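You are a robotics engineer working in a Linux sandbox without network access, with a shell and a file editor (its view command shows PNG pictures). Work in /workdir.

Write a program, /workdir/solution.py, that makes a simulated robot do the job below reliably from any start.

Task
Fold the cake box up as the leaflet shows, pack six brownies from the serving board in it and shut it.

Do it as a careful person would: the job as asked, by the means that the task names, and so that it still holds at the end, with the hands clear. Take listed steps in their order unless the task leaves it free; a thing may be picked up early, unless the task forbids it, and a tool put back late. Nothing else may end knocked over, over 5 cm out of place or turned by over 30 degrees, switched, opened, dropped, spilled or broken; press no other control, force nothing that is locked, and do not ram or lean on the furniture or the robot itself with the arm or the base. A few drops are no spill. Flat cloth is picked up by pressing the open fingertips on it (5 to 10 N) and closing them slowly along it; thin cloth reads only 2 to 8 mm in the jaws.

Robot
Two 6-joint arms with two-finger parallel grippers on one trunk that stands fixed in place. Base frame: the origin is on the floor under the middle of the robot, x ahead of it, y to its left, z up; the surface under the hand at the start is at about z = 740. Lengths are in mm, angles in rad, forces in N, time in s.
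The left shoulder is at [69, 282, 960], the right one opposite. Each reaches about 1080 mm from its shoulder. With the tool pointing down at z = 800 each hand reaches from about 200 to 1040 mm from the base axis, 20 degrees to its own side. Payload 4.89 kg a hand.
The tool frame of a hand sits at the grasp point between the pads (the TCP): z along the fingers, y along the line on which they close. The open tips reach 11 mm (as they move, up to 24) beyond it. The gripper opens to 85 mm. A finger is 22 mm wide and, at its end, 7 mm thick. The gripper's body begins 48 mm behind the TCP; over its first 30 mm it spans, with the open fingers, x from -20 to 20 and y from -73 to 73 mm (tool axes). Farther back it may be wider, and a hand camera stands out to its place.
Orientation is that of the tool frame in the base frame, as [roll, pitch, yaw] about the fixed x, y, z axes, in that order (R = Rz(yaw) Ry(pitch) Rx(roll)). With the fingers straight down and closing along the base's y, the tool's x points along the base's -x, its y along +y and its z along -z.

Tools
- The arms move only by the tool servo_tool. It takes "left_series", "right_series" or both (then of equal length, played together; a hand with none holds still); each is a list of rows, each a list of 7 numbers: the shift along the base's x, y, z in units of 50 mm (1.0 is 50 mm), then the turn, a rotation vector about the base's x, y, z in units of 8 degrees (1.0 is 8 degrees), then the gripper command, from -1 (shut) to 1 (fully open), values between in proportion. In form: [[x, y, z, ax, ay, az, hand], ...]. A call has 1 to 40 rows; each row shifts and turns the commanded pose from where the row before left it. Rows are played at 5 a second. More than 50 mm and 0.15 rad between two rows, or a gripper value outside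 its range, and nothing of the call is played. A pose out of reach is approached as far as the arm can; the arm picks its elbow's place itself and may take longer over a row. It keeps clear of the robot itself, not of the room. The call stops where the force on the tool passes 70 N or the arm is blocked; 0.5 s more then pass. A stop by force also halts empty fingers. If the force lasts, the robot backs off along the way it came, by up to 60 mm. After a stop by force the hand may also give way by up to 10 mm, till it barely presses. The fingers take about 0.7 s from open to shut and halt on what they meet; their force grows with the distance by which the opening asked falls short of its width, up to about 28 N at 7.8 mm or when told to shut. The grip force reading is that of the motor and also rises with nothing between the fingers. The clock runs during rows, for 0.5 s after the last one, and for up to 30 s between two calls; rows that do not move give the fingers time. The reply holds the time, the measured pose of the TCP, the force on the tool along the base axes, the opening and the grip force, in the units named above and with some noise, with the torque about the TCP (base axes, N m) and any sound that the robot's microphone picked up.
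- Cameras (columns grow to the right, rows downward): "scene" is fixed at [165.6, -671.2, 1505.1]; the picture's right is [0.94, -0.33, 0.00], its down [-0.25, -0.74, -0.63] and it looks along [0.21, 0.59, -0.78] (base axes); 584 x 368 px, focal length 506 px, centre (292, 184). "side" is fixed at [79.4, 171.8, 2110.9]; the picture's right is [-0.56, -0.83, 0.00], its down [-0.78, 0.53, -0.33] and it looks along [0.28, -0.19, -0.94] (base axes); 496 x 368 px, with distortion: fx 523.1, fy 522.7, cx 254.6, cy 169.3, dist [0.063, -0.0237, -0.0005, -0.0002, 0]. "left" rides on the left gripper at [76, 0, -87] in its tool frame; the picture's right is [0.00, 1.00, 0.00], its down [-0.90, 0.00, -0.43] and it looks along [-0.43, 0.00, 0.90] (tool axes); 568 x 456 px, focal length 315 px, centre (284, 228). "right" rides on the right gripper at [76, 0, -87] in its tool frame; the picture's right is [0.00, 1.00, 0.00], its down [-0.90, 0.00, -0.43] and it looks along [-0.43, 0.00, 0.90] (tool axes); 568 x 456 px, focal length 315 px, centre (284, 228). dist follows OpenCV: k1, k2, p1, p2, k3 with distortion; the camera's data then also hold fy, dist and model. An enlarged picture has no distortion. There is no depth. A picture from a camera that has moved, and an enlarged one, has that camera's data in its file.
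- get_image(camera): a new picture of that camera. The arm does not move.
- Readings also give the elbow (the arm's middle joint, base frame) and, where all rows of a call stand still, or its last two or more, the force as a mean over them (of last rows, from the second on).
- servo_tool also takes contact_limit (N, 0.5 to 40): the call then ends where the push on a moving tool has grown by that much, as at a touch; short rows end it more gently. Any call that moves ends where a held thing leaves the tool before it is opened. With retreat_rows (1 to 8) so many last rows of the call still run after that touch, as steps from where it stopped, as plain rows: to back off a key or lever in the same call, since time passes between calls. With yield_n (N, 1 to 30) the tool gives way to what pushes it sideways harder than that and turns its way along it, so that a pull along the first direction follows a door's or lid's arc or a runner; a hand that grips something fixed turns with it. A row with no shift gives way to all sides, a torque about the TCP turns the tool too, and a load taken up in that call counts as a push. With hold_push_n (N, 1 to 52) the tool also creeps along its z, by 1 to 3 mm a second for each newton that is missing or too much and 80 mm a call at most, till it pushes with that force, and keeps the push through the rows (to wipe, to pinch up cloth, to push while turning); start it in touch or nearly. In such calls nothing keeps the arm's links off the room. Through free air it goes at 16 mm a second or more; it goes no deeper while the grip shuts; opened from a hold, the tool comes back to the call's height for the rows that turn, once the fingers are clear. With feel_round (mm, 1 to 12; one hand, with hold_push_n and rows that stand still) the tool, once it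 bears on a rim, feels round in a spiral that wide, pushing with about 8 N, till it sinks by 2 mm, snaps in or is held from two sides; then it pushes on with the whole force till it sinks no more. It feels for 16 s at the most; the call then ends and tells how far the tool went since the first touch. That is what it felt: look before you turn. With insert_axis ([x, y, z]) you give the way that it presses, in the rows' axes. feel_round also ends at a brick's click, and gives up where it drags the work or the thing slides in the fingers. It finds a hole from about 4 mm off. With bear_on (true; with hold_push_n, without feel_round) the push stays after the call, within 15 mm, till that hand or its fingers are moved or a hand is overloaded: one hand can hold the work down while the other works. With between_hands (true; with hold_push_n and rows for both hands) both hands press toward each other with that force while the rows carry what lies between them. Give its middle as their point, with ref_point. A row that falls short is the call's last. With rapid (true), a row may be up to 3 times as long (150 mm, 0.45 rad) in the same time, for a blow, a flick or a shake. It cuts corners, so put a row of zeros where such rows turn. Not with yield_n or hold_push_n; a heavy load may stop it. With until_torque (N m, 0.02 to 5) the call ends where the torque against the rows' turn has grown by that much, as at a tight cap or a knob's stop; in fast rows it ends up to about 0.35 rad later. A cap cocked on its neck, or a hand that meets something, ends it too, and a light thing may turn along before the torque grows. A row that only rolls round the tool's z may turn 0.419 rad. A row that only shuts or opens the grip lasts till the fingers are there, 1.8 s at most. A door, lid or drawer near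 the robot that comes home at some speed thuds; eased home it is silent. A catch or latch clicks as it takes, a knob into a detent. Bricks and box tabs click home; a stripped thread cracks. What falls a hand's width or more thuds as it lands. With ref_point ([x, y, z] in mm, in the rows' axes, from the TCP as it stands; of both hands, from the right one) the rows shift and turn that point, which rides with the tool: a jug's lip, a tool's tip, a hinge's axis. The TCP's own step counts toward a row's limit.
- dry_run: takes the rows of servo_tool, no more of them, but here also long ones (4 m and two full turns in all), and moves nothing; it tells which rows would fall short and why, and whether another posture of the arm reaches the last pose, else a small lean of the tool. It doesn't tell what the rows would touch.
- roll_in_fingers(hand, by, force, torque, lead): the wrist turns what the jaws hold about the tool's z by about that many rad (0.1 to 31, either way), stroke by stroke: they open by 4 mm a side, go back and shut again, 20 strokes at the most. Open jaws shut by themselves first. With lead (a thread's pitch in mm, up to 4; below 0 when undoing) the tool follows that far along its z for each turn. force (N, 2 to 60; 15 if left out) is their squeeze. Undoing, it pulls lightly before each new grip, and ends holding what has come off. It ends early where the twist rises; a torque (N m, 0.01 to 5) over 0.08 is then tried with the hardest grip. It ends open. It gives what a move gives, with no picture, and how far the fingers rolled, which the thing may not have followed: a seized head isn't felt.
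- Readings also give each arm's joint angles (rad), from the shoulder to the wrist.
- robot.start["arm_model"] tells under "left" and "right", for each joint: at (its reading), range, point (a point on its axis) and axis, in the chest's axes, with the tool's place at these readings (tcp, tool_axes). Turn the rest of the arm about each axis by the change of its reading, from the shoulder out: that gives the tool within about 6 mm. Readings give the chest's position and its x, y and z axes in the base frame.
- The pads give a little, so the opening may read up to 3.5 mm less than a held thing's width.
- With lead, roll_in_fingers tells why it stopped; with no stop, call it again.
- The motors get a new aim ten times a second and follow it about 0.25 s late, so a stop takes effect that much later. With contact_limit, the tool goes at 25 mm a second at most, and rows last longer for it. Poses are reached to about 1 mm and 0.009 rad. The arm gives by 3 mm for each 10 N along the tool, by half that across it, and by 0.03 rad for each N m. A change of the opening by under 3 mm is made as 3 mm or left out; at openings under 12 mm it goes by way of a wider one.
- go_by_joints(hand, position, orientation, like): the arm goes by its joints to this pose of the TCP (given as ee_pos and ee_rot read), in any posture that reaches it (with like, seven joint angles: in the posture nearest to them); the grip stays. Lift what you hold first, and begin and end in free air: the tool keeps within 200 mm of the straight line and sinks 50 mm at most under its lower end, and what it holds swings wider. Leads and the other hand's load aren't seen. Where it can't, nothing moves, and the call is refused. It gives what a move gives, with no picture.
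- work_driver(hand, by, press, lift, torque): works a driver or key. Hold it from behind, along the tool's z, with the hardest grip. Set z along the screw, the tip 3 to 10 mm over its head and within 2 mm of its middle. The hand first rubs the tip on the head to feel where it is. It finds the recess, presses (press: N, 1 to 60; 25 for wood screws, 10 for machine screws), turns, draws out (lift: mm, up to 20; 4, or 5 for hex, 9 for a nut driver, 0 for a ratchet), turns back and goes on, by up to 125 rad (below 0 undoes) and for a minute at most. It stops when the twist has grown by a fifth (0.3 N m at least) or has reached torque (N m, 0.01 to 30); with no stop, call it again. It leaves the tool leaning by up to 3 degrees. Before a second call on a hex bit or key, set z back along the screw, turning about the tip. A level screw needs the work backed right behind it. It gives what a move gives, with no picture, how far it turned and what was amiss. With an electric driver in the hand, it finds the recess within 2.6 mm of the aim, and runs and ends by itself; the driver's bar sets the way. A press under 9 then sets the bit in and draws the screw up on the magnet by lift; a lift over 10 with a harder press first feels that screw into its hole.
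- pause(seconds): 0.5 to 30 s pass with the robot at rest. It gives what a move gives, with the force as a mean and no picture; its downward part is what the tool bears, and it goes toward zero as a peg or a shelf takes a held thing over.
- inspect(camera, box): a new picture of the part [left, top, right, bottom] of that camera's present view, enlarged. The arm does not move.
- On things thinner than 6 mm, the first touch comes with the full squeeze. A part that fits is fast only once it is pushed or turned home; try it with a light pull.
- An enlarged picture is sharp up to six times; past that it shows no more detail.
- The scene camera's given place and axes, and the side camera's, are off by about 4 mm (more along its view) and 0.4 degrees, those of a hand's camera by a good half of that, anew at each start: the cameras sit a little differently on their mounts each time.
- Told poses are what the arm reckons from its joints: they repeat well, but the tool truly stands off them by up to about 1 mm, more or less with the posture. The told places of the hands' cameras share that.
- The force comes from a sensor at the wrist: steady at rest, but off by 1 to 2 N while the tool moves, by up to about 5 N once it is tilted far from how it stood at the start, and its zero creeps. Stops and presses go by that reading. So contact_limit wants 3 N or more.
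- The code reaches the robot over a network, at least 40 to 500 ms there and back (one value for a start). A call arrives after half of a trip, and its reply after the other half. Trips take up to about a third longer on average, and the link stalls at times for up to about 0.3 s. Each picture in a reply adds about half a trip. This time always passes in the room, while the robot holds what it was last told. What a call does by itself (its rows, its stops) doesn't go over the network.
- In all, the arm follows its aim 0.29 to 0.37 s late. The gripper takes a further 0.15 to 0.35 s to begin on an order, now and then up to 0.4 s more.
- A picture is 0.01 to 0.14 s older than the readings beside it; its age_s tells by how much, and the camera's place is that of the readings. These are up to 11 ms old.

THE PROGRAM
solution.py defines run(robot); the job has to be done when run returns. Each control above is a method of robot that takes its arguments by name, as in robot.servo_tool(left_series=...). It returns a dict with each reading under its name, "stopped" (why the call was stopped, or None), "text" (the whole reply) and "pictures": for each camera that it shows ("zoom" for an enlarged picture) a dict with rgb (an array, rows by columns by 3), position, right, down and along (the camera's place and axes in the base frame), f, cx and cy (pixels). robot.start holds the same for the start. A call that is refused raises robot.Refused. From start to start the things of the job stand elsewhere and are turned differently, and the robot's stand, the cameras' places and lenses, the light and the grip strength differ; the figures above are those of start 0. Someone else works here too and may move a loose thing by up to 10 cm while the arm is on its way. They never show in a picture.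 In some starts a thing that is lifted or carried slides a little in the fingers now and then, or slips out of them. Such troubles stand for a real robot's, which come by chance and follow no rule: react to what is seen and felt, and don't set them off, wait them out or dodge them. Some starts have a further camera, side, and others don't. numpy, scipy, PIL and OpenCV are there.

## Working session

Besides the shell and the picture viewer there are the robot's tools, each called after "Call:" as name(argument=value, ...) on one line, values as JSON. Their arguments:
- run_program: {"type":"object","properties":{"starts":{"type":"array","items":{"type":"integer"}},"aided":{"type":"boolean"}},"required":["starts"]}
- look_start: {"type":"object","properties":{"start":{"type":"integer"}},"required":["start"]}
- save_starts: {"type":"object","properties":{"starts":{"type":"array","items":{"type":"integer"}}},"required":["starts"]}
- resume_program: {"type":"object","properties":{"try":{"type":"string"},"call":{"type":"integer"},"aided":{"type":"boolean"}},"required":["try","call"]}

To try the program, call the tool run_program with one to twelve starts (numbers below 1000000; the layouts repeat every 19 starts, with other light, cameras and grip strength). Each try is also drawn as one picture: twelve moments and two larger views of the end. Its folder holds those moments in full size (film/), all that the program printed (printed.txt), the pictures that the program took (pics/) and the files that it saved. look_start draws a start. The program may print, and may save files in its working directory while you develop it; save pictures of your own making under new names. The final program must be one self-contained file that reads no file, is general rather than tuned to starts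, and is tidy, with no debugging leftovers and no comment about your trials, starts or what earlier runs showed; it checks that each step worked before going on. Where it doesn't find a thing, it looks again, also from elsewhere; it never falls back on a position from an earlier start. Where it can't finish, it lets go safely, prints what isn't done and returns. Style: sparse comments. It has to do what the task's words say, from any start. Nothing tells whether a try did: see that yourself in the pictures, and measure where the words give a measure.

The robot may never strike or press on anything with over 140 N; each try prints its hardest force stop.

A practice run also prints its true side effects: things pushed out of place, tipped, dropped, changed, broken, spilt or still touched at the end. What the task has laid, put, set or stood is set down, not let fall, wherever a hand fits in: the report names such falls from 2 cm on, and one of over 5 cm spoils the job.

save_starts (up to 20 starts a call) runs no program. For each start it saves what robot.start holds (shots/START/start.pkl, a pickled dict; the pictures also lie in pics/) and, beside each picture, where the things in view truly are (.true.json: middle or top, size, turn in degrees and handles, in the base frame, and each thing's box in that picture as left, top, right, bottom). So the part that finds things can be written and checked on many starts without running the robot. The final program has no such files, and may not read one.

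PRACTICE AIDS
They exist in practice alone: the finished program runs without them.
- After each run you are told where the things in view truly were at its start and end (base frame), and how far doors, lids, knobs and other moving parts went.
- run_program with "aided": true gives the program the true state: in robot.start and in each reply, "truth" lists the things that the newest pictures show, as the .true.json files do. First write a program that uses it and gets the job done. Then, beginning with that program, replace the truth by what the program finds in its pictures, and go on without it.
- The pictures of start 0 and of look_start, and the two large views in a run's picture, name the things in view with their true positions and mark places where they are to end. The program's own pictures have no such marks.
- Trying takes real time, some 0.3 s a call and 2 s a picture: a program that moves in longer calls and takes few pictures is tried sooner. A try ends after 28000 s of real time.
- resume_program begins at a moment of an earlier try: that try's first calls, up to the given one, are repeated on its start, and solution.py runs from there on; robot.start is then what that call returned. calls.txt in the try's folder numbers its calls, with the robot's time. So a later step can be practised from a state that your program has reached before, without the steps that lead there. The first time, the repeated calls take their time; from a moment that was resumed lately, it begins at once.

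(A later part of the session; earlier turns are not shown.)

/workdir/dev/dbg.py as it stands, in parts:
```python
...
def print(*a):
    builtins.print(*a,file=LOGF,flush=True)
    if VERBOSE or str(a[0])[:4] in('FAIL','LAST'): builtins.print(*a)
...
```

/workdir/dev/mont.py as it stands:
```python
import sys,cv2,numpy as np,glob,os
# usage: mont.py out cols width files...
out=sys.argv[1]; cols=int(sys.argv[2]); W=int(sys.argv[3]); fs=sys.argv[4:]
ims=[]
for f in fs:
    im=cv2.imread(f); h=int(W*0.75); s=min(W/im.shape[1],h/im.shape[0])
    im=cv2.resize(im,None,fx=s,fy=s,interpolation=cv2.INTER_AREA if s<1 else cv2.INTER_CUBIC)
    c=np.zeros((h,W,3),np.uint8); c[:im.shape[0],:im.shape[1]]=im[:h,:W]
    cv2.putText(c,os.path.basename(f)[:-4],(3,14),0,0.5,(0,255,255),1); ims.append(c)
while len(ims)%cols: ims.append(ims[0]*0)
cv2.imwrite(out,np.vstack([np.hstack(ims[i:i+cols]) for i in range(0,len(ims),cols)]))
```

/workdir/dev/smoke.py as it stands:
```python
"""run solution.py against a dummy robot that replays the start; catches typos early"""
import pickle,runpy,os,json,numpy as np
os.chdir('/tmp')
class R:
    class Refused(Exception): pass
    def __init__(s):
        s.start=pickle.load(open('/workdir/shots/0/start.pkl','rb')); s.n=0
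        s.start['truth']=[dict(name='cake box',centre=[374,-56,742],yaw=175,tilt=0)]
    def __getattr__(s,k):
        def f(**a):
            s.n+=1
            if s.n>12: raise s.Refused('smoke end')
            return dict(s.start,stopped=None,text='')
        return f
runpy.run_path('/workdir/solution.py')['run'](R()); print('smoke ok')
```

View /workdir/runs/098_start62/film.png

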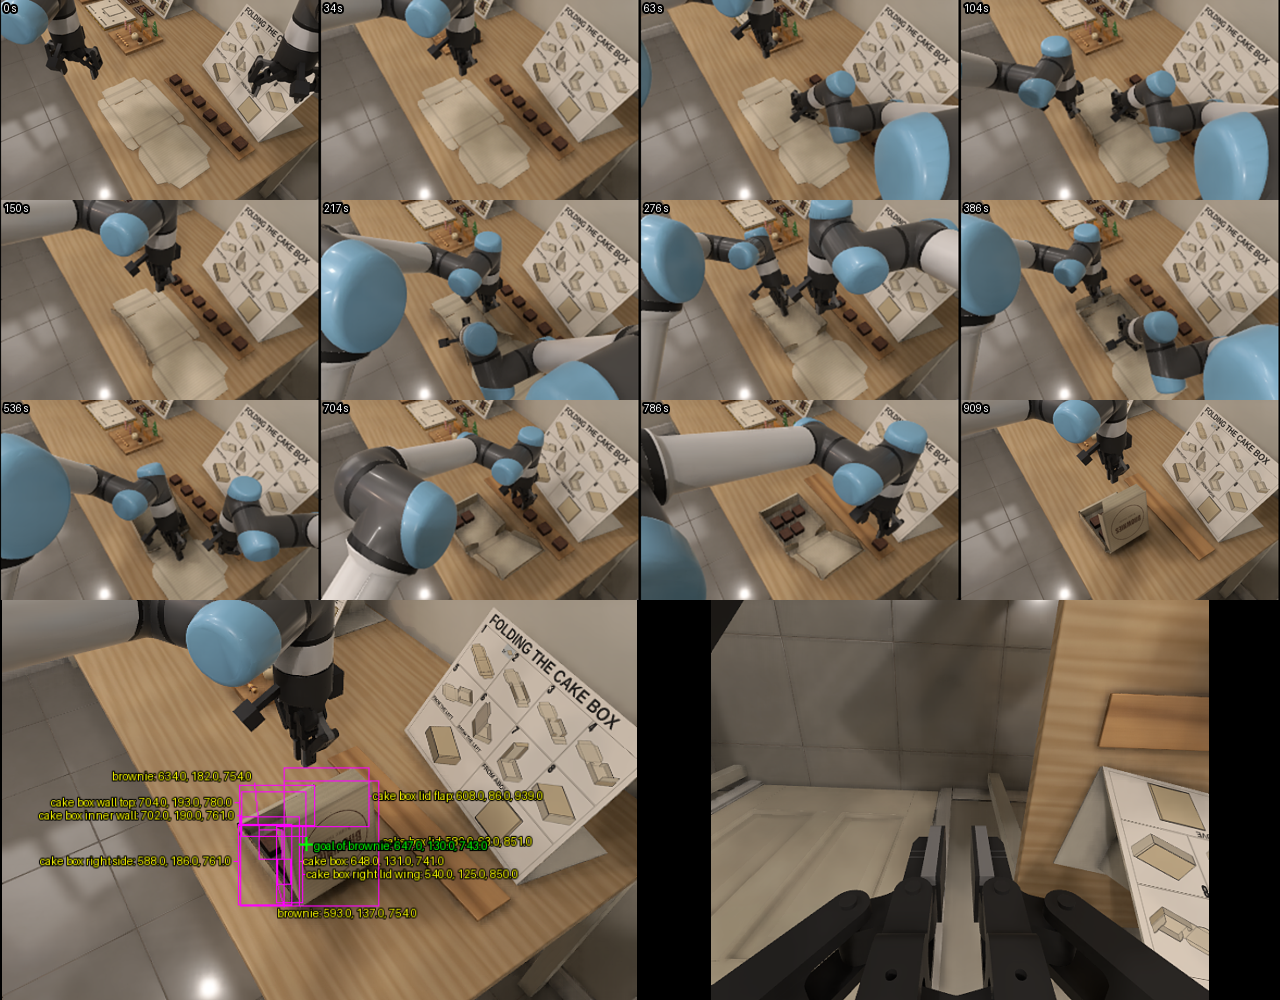

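```bash
cd /workdir; ls runs/098_start62 runs/098_start62/film | head -40; tail -42 runs/098_start62/calls.txt | cut -c1-220; ls runs/098_start62/pics | tail -8; cat dev/mk.py; cat dev/x_tr.py dev/x_shut.py
```

```text
runs/098_start62:
calls.txt
film
film.png
pics
printed.txt
solution.py

runs/098_start62/film:
00_0s.png
01_34s.png
02_63s.png
03_104s.png
04_150s.png
05_217s.png
06_276s.png
07_386s.png
08_536s.png
09_704s.png
10_786s.png
11_909s.png
301 801.2 s get_image
302 806.0 s servo_tool
303 808.1 s servo_tool
304 809.5 s servo_tool
305 811.8 s servo_tool
306 812.0 s get_image
307 813.9 s servo_tool
308 816.5 s servo_tool
309 819.4 s servo_tool
310 821.9 s servo_tool
311 823.9 s servo_tool
312 828.2 s servo_tool
313 828.4 s get_image
314 832.0 s servo_tool
315 840.9 s servo_tool
316 843.4 s servo_tool
317 847.5 s servo_tool
318 853.8 s servo_tool
319 857.8 s servo_tool
320 859.3 s servo_tool
321 860.7 s servo_tool
322 863.6 s servo_tool
323 864.9 s pause
324 867.8 s servo_tool
325 869.6 s servo_tool
326 871.3 s servo_tool
327 872.9 s servo_tool
328 874.3 s pause
329 877.3 s servo_tool
330 879.8 s servo_tool
331 881.8 s servo_tool
332 885.5 s servo_tool
333 888.5 s servo_tool
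334 891.1 s servo_tool
335 894.8 s servo_tool
336 899.1 s servo_tool
337 901.5 s servo_tool
338 901.8 s get_image
339 903.9 s servo_tool
340 905.3 s servo_tool
341 907.4 s servo_tool
342 908.4 s servo_tool
351_left.json
351_left.png
356_left.json
356_left.png
364_right.json
364_right.png
390_left.json
390_left.png
"""mk.py last [run first] [extra.py]: build solution.py with harness"""
import sys,json,glob
a=sys.argv[1:]; at=[int(x[1:]) for x in a if x[0]=='@']; a=[x for x in a if x[0]!='@']; extra=[x for x in a if x.endswith('.py')]; a=[x for x in a if x not in extra]
last=int(a[0]); R=None; first=0
if len(a)>1:
    d=glob.glob("/workdir/runs/%03d_start%s"%(int(a[1].split(":")[0]),(a[1].split(":")+["*"])[1]))[0]; first=int(a[2]); R=json.load(open(glob.glob(d+'/**/state.json',recursive=True)[0]))[a[2]]; print(d.split('/')[-1],'call',R['call'])
if at: R['call']=at[0]; R['aim']=None
src=''.join(open('/workdir/dev/'+f).read() for f in ['p1.py','p2.py','dbg.py']+extra)+'\nFIRST,LAST,RESUME=%r,%r,%r\n'%(first,last,R)
compile(src,'s','exec'); open('/workdir/solution.py','w').write(src)

def _tr(h,r,*a):
    import sys
    f=sys._getframe(2)
    if f.f_code.co_name in TRACE:
        j=f.f_locals['self'] if 'self' in f.f_locals else f.f_back.f_locals['self']; q=j.box.from_base(h.tip()); F=h.read('contact_force')@j.box.axes
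        print('   ',h.robot.n,h.name[0],q,'w%.1f g%.1f'%(h.read('gripper_width'),h.read('grasp_force')),np.round(F),h.robot.angles())
after(Hand,'move',_tr)
TRACE=['shut']
```

```bash
cd /workdir; cat dev/x_tr.py; echo ----; cat dev/x_shut.py; echo ---; cat dev/x_roll.py; python dev/mk.py 7 x_tr.py x_roll.py; python dev/smoke.py
```

```text
def _tr(h,r,*a):
    import sys
    f=sys._getframe(2)
    if f.f_code.co_name in TRACE:
        j=f.f_locals['self'] if 'self' in f.f_locals else f.f_back.f_locals['self']; q=j.box.from_base(h.tip()); F=h.read('contact_force')@j.box.axes
        print('   ',h.robot.n,h.name[0],q,'w%.1f g%.1f'%(h.read('gripper_width'),h.read('grasp_force')),np.round(F),h.robot.angles())
after(Hand,'move',_tr)
----
TRACE=['shut']
---
TRACE=['fold_ear','roll_front','crease_front','pick','carry','set_down','shut']
def _eo(s,r,view,sg,end):
    ears = [s.box.shifted(sg * SIDE_HINGE, end * EAR_HINGE, turn * sg * end * s.box.side) for turn in (-15, -9, -3, 3)]
    light = np.log(view.sample(view.rgb, np.vstack([ear.patch(-sg * np.arange(6, 37), np.arange(-6, 7), 40) for ear in ears])).sum(2))
    print('  earcheck',sg,end,r,'%.2f'%np.median(np.abs(light[:, 6:] + light[:, :-6] - 2 * light[:, 3:-3]), 1).max())
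after(Job,'ear_is_in',_eo)
_s=search
def search(*a):
    r=_s(*a); print('  search %.2f'%r[0],fr(r[1])); return r
after(Hand,'view',lambda h,r,*a:setattr(Job,'_last',r))
def _shut(s,r):
    lines = s.box.patch(np.arange(-70, 71, 4), np.arange(-92, -65), 43)
    profile = np.median(np.log(s._last.sample(s._last.rgb, lines)), 1)
    print('  shut?',r,'%.2f'%np.abs(profile[3:] - profile[:-3]).max())
after(Job,'is_shut',_shut)
_lf=Job.lies_flat
def _lf2(s,view,edges):
    print('  flat? %.2f'%find_edges(view, s.box, edges, 2)[0].mean()); return _lf(s,view,edges)
Job.lies_flat=_lf2
_n=Spy.note
def _note(s,r):
    old=s.__dict__.get('allb'); _n(s,r)
    b=s.now.get('cake box')
    if b and r.get('truth'):
        c=np.array(b['centre'][:2])
        if old is not None and np.linalg.norm(c-old)>12: print('  boxmove',s.n,old,c)
        s.allb=c
    for line in r.get('text','').split('\n'):
        if 'someone' in line.lower() or 'slip' in line.lower(): print('  TEXT',s.n,line[:150])
Spy.note=_note

_fe=find_edges
def find_edges(v,f,e,r):
    o=_fe(v,f,e,r)
    if e is FRONT_RIM: print('  rimcheck',o[0].sum(),(v.sample(v.light,f.to_base([e[:,:3]]))>v.wood_light-1).sum())
    return o
after(Job,'plan_grip',lambda j,r,*a:print('  plan',r[0].name,r[1],'%.0f'%wrap(r[2].heading-j.box.heading),j.box.from_base(r[2].origin)))
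FAIL Refused('smoke end') call 12  [('survey', 626), ('calibrate', 633), ('look', 582), ('travel', 316), ('move', 262), ('play', 271), ('f', 1196), ('f', 12)]
smoke ok
```

Call:
run_program(starts=[62], aided=true)

```text
start 62: the program ran to its end; ended at 911 s after 343 calls; force stops 0; side effects: none; picture: runs/099_start62/film.png
truly, at the start (base frame, mm): cake box middle [694.0, 187.0, 741.0], turned 137.0 degrees; brownie middle [669.0, -123.0, 759.0], turned -137.0 degrees; cake box inside top [693.0, 186.0, 743.0], turned 137.0 degrees; brownie middle [821.0, 31.0, 759.0], turned -139.0 degrees; brownie middle [869.0, 84.0, 759.0], turned -132.0 degrees; brownie middle [620.0, -176.0, 759.0], turned -133.0 degrees; brownie middle [717.0, -69.0, 759.0], turned -130.0 degrees; brownie middle [772.0, -22.0, 759.0], turned -134.0 degrees; cake box right side middle [619.0, 256.0, 741.0], turned to 0.0 degrees (shut 90.0, open 0.0); cake box right front ear middle [692.0, 335.0, 741.0], turned to 0.0 degrees (shut 90.0, open 0.0); cake box right back ear middle [548.0, 178.0, 741.0], turned to 0.0 degrees (shut 90.0, open 0.0); cake box front wall middle [766.0, 266.0, 741.0], turned to -0.0 degrees (shut 90.0, open 0.0); cake box wall top middle [781.0, 283.0, 741.0], turned to 0.0 degrees (shut 90.0, open 0.0); cake box inner wall middle [796.0, 299.0, 741.0], turned to 0.0 degrees (shut 90.0, open 0.0); cake box back wall middle [622.0, 109.0, 741.0], turned to -0.0 degrees (shut 90.0, open 0.0); cake box left lid wing middle [620.0, -29.0, 741.0], turned to 0.0 degrees (shut 90.0, open 0.0)
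truly, at the end (base frame, mm): cake box middle [645.0, 130.0, 741.0], turned 138.0 degrees; brownie middle [631.0, 182.0, 754.0], turned -133.0 degrees; cake box inside top [644.0, 129.0, 743.0], turned 138.0 degrees; brownie middle [665.0, 151.0, 754.0], turned -133.0 degrees; brownie middle [699.0, 121.0, 754.0], turned -133.0 degrees; brownie middle [591.0, 139.0, 754.0], turned -133.0 degrees; brownie middle [625.0, 107.0, 754.0], turned -132.0 degrees; brownie middle [657.0, 77.0, 754.0], turned -132.0 degrees; cake box right side middle [585.0, 185.0, 761.0], turned to 89.1 degrees (shut 90.0, open 0.0); cake box right front ear middle [659.0, 230.0, 761.0], turned to 89.5 degrees (shut 90.0, open 0.0); cake box right lid wing middle [586.0, 178.0, 764.0], turned to 92.4 degrees (shut 90.0, open 0.0)
truly, parts that move: cake box right side turns from 90 (shut) to 0 (open) degrees: 0 at the start, 0 to 148.6 on the way, 89.1 at the end; cake box right front ear turns from 90 (shut) to 0 (open) degrees: 0 at the start, -36.1 to 157.7 on the way, 89.5 at the end; cake box right back ear turns from 90 (shut) to 0 (open) degrees: 0 at the start, -36.1 to 155.1 on the way, 89.2 at the end; cake box front wall turns from 90 (shut) to 0 (open) degrees: -0 at the start, -0 to 90.7 on the way, 89.2 at the end; cake box wall top turns from 90 (shut) to 0 (open) degrees: 0 at the start, 0 to 106.4 on the way, 91.4 at the end; cake box inner wall turns from 90 (shut) to 0 (open) degrees: 0 at the start, -2.3 to 110.6 on the way, 87.6 at the end; cake box back wall turns from 90 (shut) to 0 (open) degrees: -0 at the start, -0.1 to 90.6 on the way, 86.8 at the end; cake box left lid wing turns from 90 (shut) to 0 (open) degrees: 0 at the start, 0 to 172 on the way, 92.5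 at the end
LAST 7 shutting the box call 343 t911 Rfe=90 Rlidwg=92 Rs=89
```

```bash
cd /workdir; grep -n "cal \|DONE" runs/099_start62/log.txt | cut -c1-150; sed -n '/DONE 6/,$p' runs/099_start62/log.txt | cut -c1-170; python dev/mk.py 7 99:62 7 @306 x_tr.py x_roll.py; python dev/mont.py /tmp/m.png 2 640 runs/098_start62/pics/356_left.png runs/098_start62/pics/364_right.png
```

```text
3:  cal r [2.4 1.2 0.2] [ 3.5 -2.  -1.3] [ 0.3 -1. ] -0.7
5:  cal l [ 0.1 -4.1 -2.4] [1.7 0.  0.2] [-0.4 -0.4] -0.4
6:DONE 0 finding the things call 21 t42 
18:DONE 1 folding the sides call 82 t229 Lbe=-13 Ls=86 Rbe=-18 Rfe=-18 Rs=87
45:DONE 2 folding the ears call 121 t341 Lbe=80 Lfe=81 Ls=86 Rbe=81 Rfe=82 Rs=87
76:DONE 3 rolling the front wall call 156 t454 fw=89 inw=98 Lbe=80 Ls=88 Rbe=81 Rs=89 wtop=81
80:DONE 4 folding the back wall call 172 t506 fw=89 inw=97 Lbe=82 Lfe=90 Rbe=82 Rfe=90 wtop=81
85:DONE 5 folding the lid's wings and flap call 212 t629 bw=32 Lbe=82 Llidwg=94 Ls=88 lid=-1 Rbe=82 Rs=88 wtop=82
153:DONE 6 packing the brownies call 307 t812 fw=89 inw=97 Lbe=82 Lfe=90 Ls=88 Rfe=90 Rs=88 wtop=82
DONE 6 packing the brownies call 307 t812 fw=89 inw=97 Lbe=82 Lfe=90 Ls=88 Rfe=90 Rs=88 wtop=82
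  loc 314 r [0.8 0.4] 0.3 f20 fw=89 inw=88 Lbe=82 Lfe=90 Ls=89 Rfe=90 Rs=89 wtop=91
    317 r [ -0.7  95.3 186. ] w0.0 g26.5 [-0.  1.  0.] fw=89 inw=88 Lfe=90 Llidwg=94 lid=6 lidflap=49 Rfe=90 wtop=91
    318 r [ -0.9  25.9 153.7] w0.0 g26.7 [-0.  0.  2.] fw=89 inw=88 Lfe=90 Llidwg=94 lid=29 lidflap=49 Rfe=90 wtop=91
    319 r [-0.6 70.7 50.5] w82.8 g1.0 [-1. -0.  3.] bw=91 fw=89 inw=88 Lbe=90 Lfe=90 lid=56 Rfe=90 wtop=92
    320 l [   0.9 -136.7  119.1] w0.0 g26.8 [ 1. -3. -1.] bw=91 Lbe=90 Llidwg=94 lid=56 lidflap=49 Rbe=90 Rlidwg=93 wtop=91
    321 l [   0.7 -136.6  119.1] w0.0 g27.1 [ 1. -3. -1.] bw=91 Lbe=90 Llidwg=94 lid=56 lidflap=49 Rbe=90 Rlidwg=93 wtop=91
    322 r [-0.5 60.3 44.6] w68.0 g0.1 [-0.  0.  1.] bw=91 Lbe=90 Llidwg=94 Ls=89 lid=66 lidflap=49 Rbe=90 Rlidwg=93
    323 l [  0.4 -59.3 104.7] w54.4 g0.0 [ 1. -0.  0.] bw=91 Lbe=90 Llidwg=94 lid=66 lidflap=49 Rbe=90 Rlidwg=93 wtop=91
    325 l [ -0.4 -63.8  86.6] w51.2 g0.6 [ 1. -2.  1.] bw=90 fw=89 inw=88 Lbe=90 lid=70 lidflap=54 Rbe=90 wtop=91
    326 l [ -0.5 -62.4  81.6] w48.4 g0.5 [ 1. -2.  0.] bw=86 fw=89 inw=88 Lbe=89 lid=76 lidflap=58 Rbe=89 wtop=91
    327 l [ -0.1 -59.4  78.7] w44.0 g1.0 [-0. -4.  1.] bw=84 fw=89 inw=88 Lbe=89 lid=78 lidflap=74 Rbe=89 wtop=91
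    328 l [ -1.  -54.9  77.3] w32.0 g3.0 [ 0. -6.  2.] bw=84 fw=89 inw=88 Lbe=89 lid=77 lidflap=100 Rbe=89 wtop=91
    330 l [ -0.5 -56.6  66.8] w30.0 g3.0 [ 2. -7.  2.] bw=85 fw=89 inw=88 Lbe=89 lid=81 lidflap=102 Rbe=89 wtop=91
    331 l [ -0.4 -57.9  56.4] w30.0 g3.4 [ 1. -6.  2.] bw=86 fw=89 inw=88 Lbe=89 lid=85 lidflap=103 Rbe=89 wtop=91
    332 l [ -0.6 -73.9  61.1] w59.6 g0.1 [ 1. -1.  0.] bw=86 fw=89 inw=88 Lbe=89 lid=85 lidflap=88 Rbe=89 wtop=91
    333 l [ -1.  -75.4  37.7] w59.6 g0.5 [ 1. -1.  0.] bw=87 fw=89 inw=88 Lfe=90 lid=94 lidflap=85 Rfe=90 wtop=91
    334 l [ -1.  -75.2  79. ] w59.6 g0.0 [ 1. -1. -1.] bw=87 fw=89 inw=88 Lbe=89 lid=94 lidflap=85 Rbe=89 wtop=91
    335 r [-0.8 66.  44.4] w78.8 g0.0 [-1. -0.  0.] bw=87 fw=89 inw=88 Lbe=89 lid=94 lidflap=85 Rbe=89 wtop=91
    336 r [ -0.7  66.  124.3] w78.8 g0.1 [0. 0. 0.] bw=87 fw=89 inw=88 Lfe=90 lid=94 lidflap=85 Rfe=90 wtop=91
  shut? True 1.10
LAST 7 shutting the box call 343 t911 Rfe=90 Rlidwg=92 Rs=89
099_start62 call 307
```

Call:
resume_program(try="098_start62", call=306, aided=true)

```text
start 62: the program ran to its end; ended at 915 s after 37 calls; force stops 0; side effects: none; picture: runs/100_start62/film.png
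truly, at the start (base frame, mm): cake box middle [694.0, 187.0, 741.0], turned 137.0 degrees; brownie middle [669.0, -123.0, 759.0], turned -137.0 degrees; cake box inside top [693.0, 186.0, 743.0], turned 137.0 degrees; brownie middle [821.0, 31.0, 759.0], turned -139.0 degrees; brownie middle [869.0, 84.0, 759.0], turned -132.0 degrees; brownie middle [620.0, -176.0, 759.0], turned -133.0 degrees; brownie middle [717.0, -69.0, 759.0], turned -130.0 degrees; brownie middle [772.0, -22.0, 759.0], turned -134.0 degrees; cake box right side middle [619.0, 256.0, 741.0], turned to 0.0 degrees (shut 90.0, open 0.0); cake box right front ear middle [692.0, 335.0, 741.0], turned to 0.0 degrees (shut 90.0, open 0.0); cake box right back ear middle [548.0, 178.0, 741.0], turned to 0.0 degrees (shut 90.0, open 0.0); cake box front wall middle [766.0, 266.0, 741.0], turned to -0.0 degrees (shut 90.0, open 0.0); cake box wall top middle [781.0, 283.0, 741.0], turned to 0.0 degrees (shut 90.0, open 0.0); cake box inner wall middle [796.0, 299.0, 741.0], turned to 0.0 degrees (shut 90.0, open 0.0); cake box back wall middle [622.0, 109.0, 741.0], turned to -0.0 degrees (shut 90.0, open 0.0); cake box left lid wing middle [620.0, -29.0, 741.0], turned to 0.0 degrees (shut 90.0, open 0.0)
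truly, at the end (base frame, mm): cake box middle [647.0, 130.0, 741.0], turned 138.0 degrees; brownie middle [634.0, 182.0, 754.0], turned -133.0 degrees; cake box inside top [646.0, 128.0, 743.0], turned 138.0 degrees; brownie middle [667.0, 152.0, 754.0], turned -133.0 degrees; brownie middle [701.0, 120.0, 754.0], turned -133.0 degrees; brownie middle [592.0, 137.0, 754.0], turned -132.0 degrees; brownie middle [625.0, 105.0, 754.0], turned -132.0 degrees; brownie middle [659.0, 74.0, 754.0], turned -132.0 degrees; cake box right side middle [587.0, 185.0, 761.0], turned to 89.1 degrees (shut 90.0, open 0.0); cake box right front ear middle [661.0, 230.0, 761.0], turned to 89.5 degrees (shut 90.0, open 0.0); cake box right lid wing middle [588.0, 178.0, 765.0], turned to 92.4 degrees (shut 90.0, open 0.0)
truly, parts that move: cake box right side turns from 90 (shut) to 0 (open) degrees: 0 at the start, 0 to 148.9 on the way, 89.1 at the end; cake box right front ear turns from 90 (shut) to 0 (open) degrees: 0 at the start, -37.9 to 155.2 on the way, 89.5 at the end; cake box right back ear turns from 90 (shut) to 0 (open) degrees: 0 at the start, -37.8 to 156.5 on the way, 89.5 at the end; cake box front wall turns from 90 (shut) to 0 (open) degrees: -0 at the start, -0 to 91 on the way, 89.3 at the end; cake box wall top turns from 90 (shut) to 0 (open) degrees: 0 at the start, 0 to 106.2 on the way, 83.1 at the end; cake box inner wall turns from 90 (shut) to 0 (open) degrees: 0 at the start, -1.9 to 108.5 on the way, 95.8 at the end; cake box back wall turns from 90 (shut) to 0 (open) degrees: -0 at the start, -0.1 to 90.6 on the way, 86.8 at the end; cake box left lid wing turns from 90 (shut) to 0 (open) degrees: 0 at the start, 0 to 172 on the way, 92.6 at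 the end
LAST 7 shutting the box call 343 t914 Rfe=90 Rlidwg=92 Rs=89
```

```bash
cd /workdir; cat runs/100_start62/log.txt | cut -c1-170; cat > solution.py <<'EOF'
import numpy as np
def run(robot):
    s=robot.start
    for k in ('left_ee_pos','left_ee_rot','left_contact_force','left_gripper_width','right_ee_pos','right_gripper_width','right_contact_force'): print(k,s.get(k))
    for cam in ('left','right','scene'):
        r=robot.get_image(camera=cam)
    r=robot.inspect(camera='scene',box=[180,90,380,300])
    for o in r['truth']:
        if 'cake' in o['name']: print(o['name'],o.get('centre'),o.get('now'),o.get('yaw'))
EOF
```

```text
  loc 314 r [0.5 0.9] 0.2 f23 fw=89 inw=96 Lfe=90 Ls=88 Rbe=82 Rfe=90 Rs=88 wtop=83
    317 r [  0.6  95.4 187.1] w0.0 g26.9 [1. 1. 1.] fw=89 inw=96 Lfe=90 Llidwg=94 lid=6 lidflap=49 Rfe=90 wtop=83
    318 r [  0.3  25.  153.8] w0.0 g26.0 [0. 0. 2.] fw=89 inw=96 Lfe=90 lid=29 lidflap=49 Rfe=90 Rlidwg=94 wtop=83
    319 r [-0.  69.6 49.6] w82.4 g1.2 [-1. -1.  3.] bw=91 fw=89 inw=96 Lbe=90 lid=57 lidflap=49 Rfe=90 wtop=83
    320 l [   2.8 -135.6  120.1] w0.0 g26.4 [ 1. -3. -0.] bw=91 Lbe=90 Llidwg=94 lid=58 lidflap=49 Rbe=90 Rlidwg=93 wtop=83
    321 l [   2.8 -135.4  120. ] w0.0 g27.3 [ 1. -2.  0.] bw=91 Lbe=90 Llidwg=94 lid=58 lidflap=49 Rbe=90 Rlidwg=93 wtop=83
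    322 r [ 0.1 59.6 44.2] w68.4 g0.3 [-1.  1.  2.] bw=91 Lbe=90 Llidwg=94 Ls=88 lid=66 lidflap=49 Rbe=90 Rlidwg=93
    323 l [ -0.5 -60.2 103.6] w54.0 g0.1 [ 1. -0.  0.] bw=91 Lbe=90 Llidwg=94 lid=66 lidflap=49 Rbe=90 Rlidwg=93 wtop=83
    325 l [ -0.6 -64.6  87. ] w51.2 g1.0 [ 1. -1.  1.] bw=90 fw=89 inw=96 Lbe=90 lid=70 lidflap=54 Rbe=90 wtop=83
    326 l [ -1.  -62.6  81.3] w48.4 g0.5 [ 1. -2. -0.] bw=84 fw=89 inw=96 Lbe=89 lid=77 lidflap=58 Rbe=89 wtop=83
    327 l [ -1.1 -60.7  78.4] w42.8 g0.6 [ 1. -4.  1.] bw=85 fw=89 inw=96 Lbe=89 lid=78 lidflap=73 Rbe=89 wtop=83
    328 l [ -0.8 -55.7  76.9] w32.0 g3.1 [ 2. -6.  2.] bw=84 fw=89 inw=96 Lbe=89 lid=78 lidflap=99 Rbe=89 wtop=83
    330 l [ -0.9 -57.5  66.2] w30.0 g2.6 [ 1. -7.  2.] bw=85 fw=89 inw=96 Lbe=89 lid=82 lidflap=101 Rbe=89 wtop=83
    331 l [ -0.7 -58.9  55.5] w30.0 g2.9 [ 1. -6.  1.] bw=86 fw=89 inw=96 Lbe=89 lid=85 lidflap=102 Rbe=89 wtop=83
    332 l [ -1.1 -75.   59.9] w60.4 g0.0 [ 1. -1. -1.] bw=86 fw=89 inw=96 Lbe=89 lid=86 lidflap=88 Rbe=89 wtop=83
    333 l [ -1.  -76.3  38. ] w60.4 g0.2 [ 1. -1.  2.] bw=87 fw=89 inw=96 Lfe=90 lid=94 lidflap=86 Rfe=90 wtop=83
    334 l [ -0.7 -75.8  78.6] w60.4 g0.1 [ 1. -1. -1.] bw=87 fw=89 inw=96 Lbe=90 lid=94 lidflap=86 Rbe=90 wtop=83
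    335 r [ 0.2 65.5 44.1] w79.2 g0.1 [-1. -0.  1.] bw=87 fw=89 inw=96 Lbe=90 lid=94 lidflap=86 Rbe=90 wtop=83
    336 r [  0.3  65.7 124.6] w79.2 g0.1 [-0.  0.  0.] bw=87 fw=89 inw=96 Lfe=90 lid=94 lidflap=86 Rfe=90 wtop=83
  shut? True 1.01
LAST 7 shutting the box call 343 t914 Rfe=90 Rlidwg=92 Rs=89
```

Call:
resume_program(try="098_start62", call=328, aided=true)

```text
start 62: the program ran to its end; ended at 876 s after 4 calls; force stops 0; side effects: brownie box back is still touched; brownie box lid is still touched; brownie box flap is still touched; picture: runs/101_start62/film.png
truly, at the start (base frame, mm): cake box middle [694.0, 187.0, 741.0], turned 137.0 degrees; brownie middle [669.0, -123.0, 759.0], turned -137.0 degrees; cake box inside top [693.0, 186.0, 743.0], turned 137.0 degrees; brownie middle [821.0, 31.0, 759.0], turned -139.0 degrees; brownie middle [869.0, 84.0, 759.0], turned -132.0 degrees; brownie middle [620.0, -176.0, 759.0], turned -133.0 degrees; brownie middle [717.0, -69.0, 759.0], turned -130.0 degrees; brownie middle [772.0, -22.0, 759.0], turned -134.0 degrees; cake box right side middle [619.0, 256.0, 741.0], turned to 0.0 degrees (shut 90.0, open 0.0); cake box right front ear middle [692.0, 335.0, 741.0], turned to 0.0 degrees (shut 90.0, open 0.0); cake box right back ear middle [548.0, 178.0, 741.0], turned to 0.0 degrees (shut 90.0, open 0.0); cake box front wall middle [766.0, 266.0, 741.0], turned to -0.0 degrees (shut 90.0, open 0.0); cake box wall top middle [781.0, 283.0, 741.0], turned to 0.0 degrees (shut 90.0, open 0.0); cake box inner wall middle [796.0, 299.0, 741.0], turned to 0.0 degrees (shut 90.0, open 0.0); cake box back wall middle [622.0, 109.0, 741.0], turned to -0.0 degrees (shut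 90.0, open 0.0); cake box left lid wing middle [620.0, -29.0, 741.0], turned to 0.0 degrees (shut 90.0, open 0.0)
truly, at the end (base frame, mm): cake box middle [648.0, 130.0, 741.0], turned 138.0 degrees; brownie middle [634.0, 182.0, 754.0], turned -133.0 degrees; cake box inside top [647.0, 129.0, 743.0], turned 138.0 degrees; brownie middle [667.0, 151.0, 754.0], turned -133.0 degrees; brownie middle [701.0, 120.0, 754.0], turned -133.0 degrees; brownie middle [593.0, 137.0, 754.0], turned -132.0 degrees; brownie middle [625.0, 106.0, 754.0], turned -132.0 degrees; cake box lid flap middle [692.0, 179.0, 816.0], turned to 104.5 degrees (shut 90.0, open 0.0); cake box back wall middle [588.0, 65.0, 761.0], turned to 84.5 degrees (shut 90.0, open 0.0); cake box lid middle [639.0, 121.0, 806.0], turned to 77.3 degrees (shut 90.0, open 0.0); cake box wall top middle [704.0, 192.0, 780.0], turned to 92.4 degrees (shut 90.0, open 0.0); cake box right back ear middle [547.0, 109.0, 761.0], turned to 89.0 degrees (shut 90.0, open 0.0); cake box inner wall middle [701.0, 189.0, 761.0], turned to 86.5 degrees (shut 90.0, open 0.0); cake box front wall middle [706.0, 194.0, 761.0], turned to 89.2 degrees (shut 90.0, open 0.0); cake box right front ear middle [661.0, 231.0, 761.0], turned to 89.5 degrees (shut 90.0, open 0.0); cake box left lid wing middle [700.0, 75.0, 793.0], turned to 93.6 degrees (shut 90.0, open 0.0)
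truly, parts that move: cake box right side turns from 90 (shut) to 0 (open) degrees: 0 at the start, 0 to 89 on the way, 89 at the end; cake box right front ear turns from 90 (shut) to 0 (open) degrees: 0 at the start, 0 to 89.5 on the way, 89.5 at the end; cake box right back ear turns from 90 (shut) to 0 (open) degrees: 0 at the start, 0 to 90 on the way, 89 at the end; cake box front wall turns from 90 (shut) to 0 (open) degrees: -0 at the start, -0 to 89.3 on the way, 89.2 at the end; cake box wall top turns from 90 (shut) to 0 (open) degrees: 0 at the start, 0 to 92.5 on the way, 92.4 at the end; cake box inner wall turns from 90 (shut) to 0 (open) degrees: 0 at the start, 0 to 96.3 on the way, 86.5 at the end; cake box back wall turns from 90 (shut) to 0 (open) degrees: -0 at the start, -0 to 90.6 on the way, 84.5 at the end; cake box left lid wing turns from 90 (shut) to 0 (open) degrees: 0 at the start, 0 to 93.7 on the way, 93.6 at the end
left_ee_pos [689.6, 175.8, 837.0]
left_ee_rot [-2.696, -0.005, 2.403]
left_contact_force [2.6, 4.5, 1.6]
left_gripper_width 32.4
right_ee_pos [600.6, 78.0, 798.2]
right_gripper_width 69.2
right_contact_force [-2.0, -1.8, 0.3]
cake box [648.0, 130.0, 741.0] None 138.0
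cake box inside None None 138.0
cake box lid flap [692.0, 179.0, 816.0] 104.5 None
cake box back wall [588.0, 65.0, 761.0] 84.5 None
cake box lid [639.0, 121.0, 806.0] 77.3 None
cake box wall top [704.0, 192.0, 780.0] 92.4 None
cake box right back ear [547.0, 109.0, 761.0] 89.0 None
cake box inner wall [701.0, 189.0, 761.0] 86.5 None
cake box front wall [706.0, 194.0, 761.0] 89.2 None
cake box right front ear [661.0, 231.0, 761.0] 89.5 None
cake box left lid wing [700.0, 75.0, 793.0] 93.6 None
```

Call:
resume_program(try="098_start62", call=330, aided=true)

```text
start 62: the program ran to its end; ended at 881 s after 4 calls; force stops 0; side effects: brownie box back is still touched; brownie box lid is still touched; brownie box flap is still touched; picture: runs/102_start62/film.png
truly, at the start (base frame, mm): cake box middle [694.0, 187.0, 741.0], turned 137.0 degrees; brownie middle [669.0, -123.0, 759.0], turned -137.0 degrees; cake box inside top [693.0, 186.0, 743.0], turned 137.0 degrees; brownie middle [821.0, 31.0, 759.0], turned -139.0 degrees; brownie middle [869.0, 84.0, 759.0], turned -132.0 degrees; brownie middle [620.0, -176.0, 759.0], turned -133.0 degrees; brownie middle [717.0, -69.0, 759.0], turned -130.0 degrees; brownie middle [772.0, -22.0, 759.0], turned -134.0 degrees; cake box right side middle [619.0, 256.0, 741.0], turned to 0.0 degrees (shut 90.0, open 0.0); cake box right front ear middle [692.0, 335.0, 741.0], turned to 0.0 degrees (shut 90.0, open 0.0); cake box right back ear middle [548.0, 178.0, 741.0], turned to 0.0 degrees (shut 90.0, open 0.0); cake box front wall middle [766.0, 266.0, 741.0], turned to -0.0 degrees (shut 90.0, open 0.0); cake box wall top middle [781.0, 283.0, 741.0], turned to 0.0 degrees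 (shut 90.0, open 0.0); cake box inner wall middle [796.0, 299.0, 741.0], turned to 0.0 degrees (shut 90.0, open 0.0); cake box back wall middle [622.0, 109.0, 741.0], turned to -0.0 degrees (shut 90.0, open 0.0); cake box left lid wing middle [620.0, -29.0, 741.0], turned to 0.0 degrees (shut 90.0, open 0.0)
truly, at the end (base frame, mm): cake box middle [647.0, 130.0, 741.0], turned 138.0 degrees; cake box lid flap middle [693.0, 180.0, 791.0], turned to 111.2 degrees (shut 90.0, open 0.0); cake box wall top middle [703.0, 192.0, 780.0], turned to 92.4 degrees (shut 90.0, open 0.0); cake box back wall middle [588.0, 65.0, 761.0], turned to 85.8 degrees (shut 90.0, open 0.0); cake box inner wall middle [701.0, 189.0, 761.0], turned to 86.5 degrees (shut 90.0, open 0.0); cake box front wall middle [706.0, 194.0, 761.0], turned to 89.2 degrees (shut 90.0, open 0.0); cake box lid middle [641.0, 123.0, 793.0], turned to 85.2 degrees (shut 90.0, open 0.0); cake box right back ear middle [547.0, 108.0, 761.0], turned to 89.1 degrees (shut 90.0, open 0.0); cake box right front ear middle [661.0, 230.0, 761.0], turned to 89.5 degrees (shut 90.0, open 0.0); cake box right lid wing middle [588.0, 178.0, 779.0], turned to 92.8 degrees (shut 90.0, open 0.0); cake box left side middle [708.0, 75.0, 761.0], turned to 89.3 degrees (shut 90.0, open 0.0); cake box right side middle [587.0, 185.0, 761.0], turned to 89.3 degrees (shut 90.0, open 0.0); serving board middle [746.0, -47.0, 744.0], turned -135.0 degrees; leaflet middle [877.0, -206.0, 873.0], turned -147.0 degrees; snowman head middle [1072.0, 290.0, 767.0], turned -135.0 degrees; wafer roll middle [1082.0, 382.0, 762.0], turned -45.0 degrees
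truly, parts that move: cake box right side turns from 90 (shut) to 0 (open) degrees: 0 at the start, 0 to 89.3 on the way, 89.3 at the end; cake box right front ear turns from 90 (shut) to 0 (open) degrees: 0 at the start, 0 to 89.5 on the way, 89.5 at the end; cake box right back ear turns from 90 (shut) to 0 (open) degrees: 0 at the start, 0 to 89.1 on the way, 89.1 at the end; cake box front wall turns from 90 (shut) to 0 (open) degrees: -0 at the start, -0 to 89.2 on the way, 89.2 at the end; cake box wall top turns from 90 (shut) to 0 (open) degrees: 0 at the start, 0 to 92.4 on the way, 92.4 at the end; cake box inner wall turns from 90 (shut) to 0 (open) degrees: 0 at the start, 0 to 86.5 on the way, 86.5 at the end; cake box back wall turns from 90 (shut) to 0 (open) degrees: -0 at the start, -0 to 85.8 on the way, 85.8 at the end; cake box left lid wing turns from 90 (shut) to 0 (open) degrees: 0 at the start, 0 to 0 on the way, 0 at the end
left_ee_pos [692.3, 179.3, 815.2]
left_ee_rot [-2.625, -0.002, 2.403]
left_contact_force [3.7, 4.4, 0.9]
left_gripper_width 30.0
right_ee_pos [600.6, 78.0, 798.3]
right_gripper_width 69.2
right_contact_force [-2.3, -2.2, 0.2]
cake box [647.0, 130.0, 741.0] None 138.0
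cake box lid flap [693.0, 180.0, 791.0] 111.2 None
cake box wall top [703.0, 192.0, 780.0] 92.4 None
cake box back wall [588.0, 65.0, 761.0] 85.8 None
cake box inner wall [701.0, 189.0, 761.0] 86.5 None
cake box front wall [706.0, 194.0, 761.0] 89.2 None
cake box lid [641.0, 123.0, 793.0] 85.2 None
cake box right back ear [547.0, 108.0, 761.0] 89.1 None
cake box right front ear [661.0, 230.0, 761.0] 89.5 None
cake box right lid wing [588.0, 178.0, 779.0] 92.8 None
cake box left side [708.0, 75.0, 761.0] 89.3 None
cake box right side [587.0, 185.0, 761.0] 89.3 None
```

Call:
resume_program(try="098_start62", call=331, aided=true)

```text
start 62: the program ran to its end; ended at 883 s after 4 calls; force stops 0; side effects: brownie box lid is still touched; picture: runs/103_start62/film.png
truly, at the start (base frame, mm): cake box middle [694.0, 187.0, 741.0], turned 137.0 degrees; brownie middle [669.0, -123.0, 759.0], turned -137.0 degrees; cake box inside top [693.0, 186.0, 743.0], turned 137.0 degrees; brownie middle [821.0, 31.0, 759.0], turned -139.0 degrees; brownie middle [869.0, 84.0, 759.0], turned -132.0 degrees; brownie middle [620.0, -176.0, 759.0], turned -133.0 degrees; brownie middle [717.0, -69.0, 759.0], turned -130.0 degrees; brownie middle [772.0, -22.0, 759.0], turned -134.0 degrees; cake box right side middle [619.0, 256.0, 741.0], turned to 0.0 degrees (shut 90.0, open 0.0); cake box right front ear middle [692.0, 335.0, 741.0], turned to 0.0 degrees (shut 90.0, open 0.0); cake box right back ear middle [548.0, 178.0, 741.0], turned to 0.0 degrees (shut 90.0, open 0.0); cake box front wall middle [766.0, 266.0, 741.0], turned to -0.0 degrees (shut 90.0, open 0.0); cake box wall top middle [781.0, 283.0, 741.0], turned to 0.0 degrees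 (shut 90.0, open 0.0); cake box inner wall middle [796.0, 299.0, 741.0], turned to 0.0 degrees (shut 90.0, open 0.0); cake box back wall middle [622.0, 109.0, 741.0], turned to -0.0 degrees (shut 90.0, open 0.0); cake box left lid wing middle [620.0, -29.0, 741.0], turned to 0.0 degrees (shut 90.0, open 0.0)
truly, at the end (base frame, mm): cake box middle [648.0, 131.0, 741.0], turned 138.0 degrees; cake box lid flap middle [703.0, 191.0, 794.0], turned to 64.6 degrees (shut 90.0, open 0.0); cake box wall top middle [704.0, 193.0, 780.0], turned to 92.4 degrees (shut 90.0, open 0.0); cake box back wall middle [589.0, 66.0, 761.0], turned to 88.4 degrees (shut 90.0, open 0.0); cake box inner wall middle [702.0, 190.0, 761.0], turned to 86.5 degrees (shut 90.0, open 0.0); cake box front wall middle [707.0, 195.0, 761.0], turned to 89.2 degrees (shut 90.0, open 0.0); cake box lid middle [643.0, 126.0, 794.0], turned to 82.4 degrees (shut 90.0, open 0.0); cake box right back ear middle [548.0, 109.0, 761.0], turned to 89.4 degrees (shut 90.0, open 0.0); cake box right front ear middle [662.0, 231.0, 761.0], turned to 89.5 degrees (shut 90.0, open 0.0); cake box right lid wing middle [590.0, 181.0, 779.0], turned to 92.8 degrees (shut 90.0, open 0.0); cake box left side middle [709.0, 76.0, 761.0], turned to 89.3 degrees (shut 90.0, open 0.0); cake box right side middle [588.0, 186.0, 761.0], turned to 89.3 degrees (shut 90.0, open 0.0); serving board middle [746.0, -47.0, 744.0], turned -135.0 degrees; leaflet middle [877.0, -206.0, 873.0], turned -147.0 degrees; snowman head middle [1072.0, 290.0, 767.0], turned -135.0 degrees; wafer roll middle [1082.0, 382.0, 762.0], turned -45.0 degrees
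truly, parts that move: cake box right side turns from 90 (shut) to 0 (open) degrees: 0 at the start, 0 to 89.3 on the way, 89.3 at the end; cake box right front ear turns from 90 (shut) to 0 (open) degrees: 0 at the start, 0 to 89.5 on the way, 89.5 at the end; cake box right back ear turns from 90 (shut) to 0 (open) degrees: 0 at the start, 0 to 89.4 on the way, 89.4 at the end; cake box front wall turns from 90 (shut) to 0 (open) degrees: -0 at the start, -0 to 89.2 on the way, 89.2 at the end; cake box wall top turns from 90 (shut) to 0 (open) degrees: 0 at the start, 0 to 92.4 on the way, 92.4 at the end; cake box inner wall turns from 90 (shut) to 0 (open) degrees: 0 at the start, 0 to 86.5 on the way, 86.5 at the end; cake box back wall turns from 90 (shut) to 0 (open) degrees: -0 at the start, -0 to 88.4 on the way, 88.4 at the end; cake box left lid wing turns from 90 (shut) to 0 (open) degrees: 0 at the start, 0 to 0 on the way, 0 at the end
left_ee_pos [697.1, 183.9, 818.7]
left_ee_rot [-3.057, 0.0, 2.403]
left_contact_force [-0.1, 1.6, 0.3]
left_gripper_width 60.0
right_ee_pos [600.8, 78.2, 798.5]
right_gripper_width 68.8
right_contact_force [0.4, 0.3, 0.6]
cake box [648.0, 131.0, 741.0] None 138.0
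cake box lid flap [703.0, 191.0, 794.0] 64.6 None
cake box wall top [704.0, 193.0, 780.0] 92.4 None
cake box back wall [589.0, 66.0, 761.0] 88.4 None
cake box inner wall [702.0, 190.0, 761.0] 86.5 None
cake box front wall [707.0, 195.0, 761.0] 89.2 None
cake box lid [643.0, 126.0, 794.0] 82.4 None
cake box right back ear [548.0, 109.0, 761.0] 89.4 None
cake box right front ear [662.0, 231.0, 761.0] 89.5 None
cake box right lid wing [590.0, 181.0, 779.0] 92.8 None
cake box left side [709.0, 76.0, 761.0] 89.3 None
cake box right side [588.0, 186.0, 761.0] 89.3 None
```

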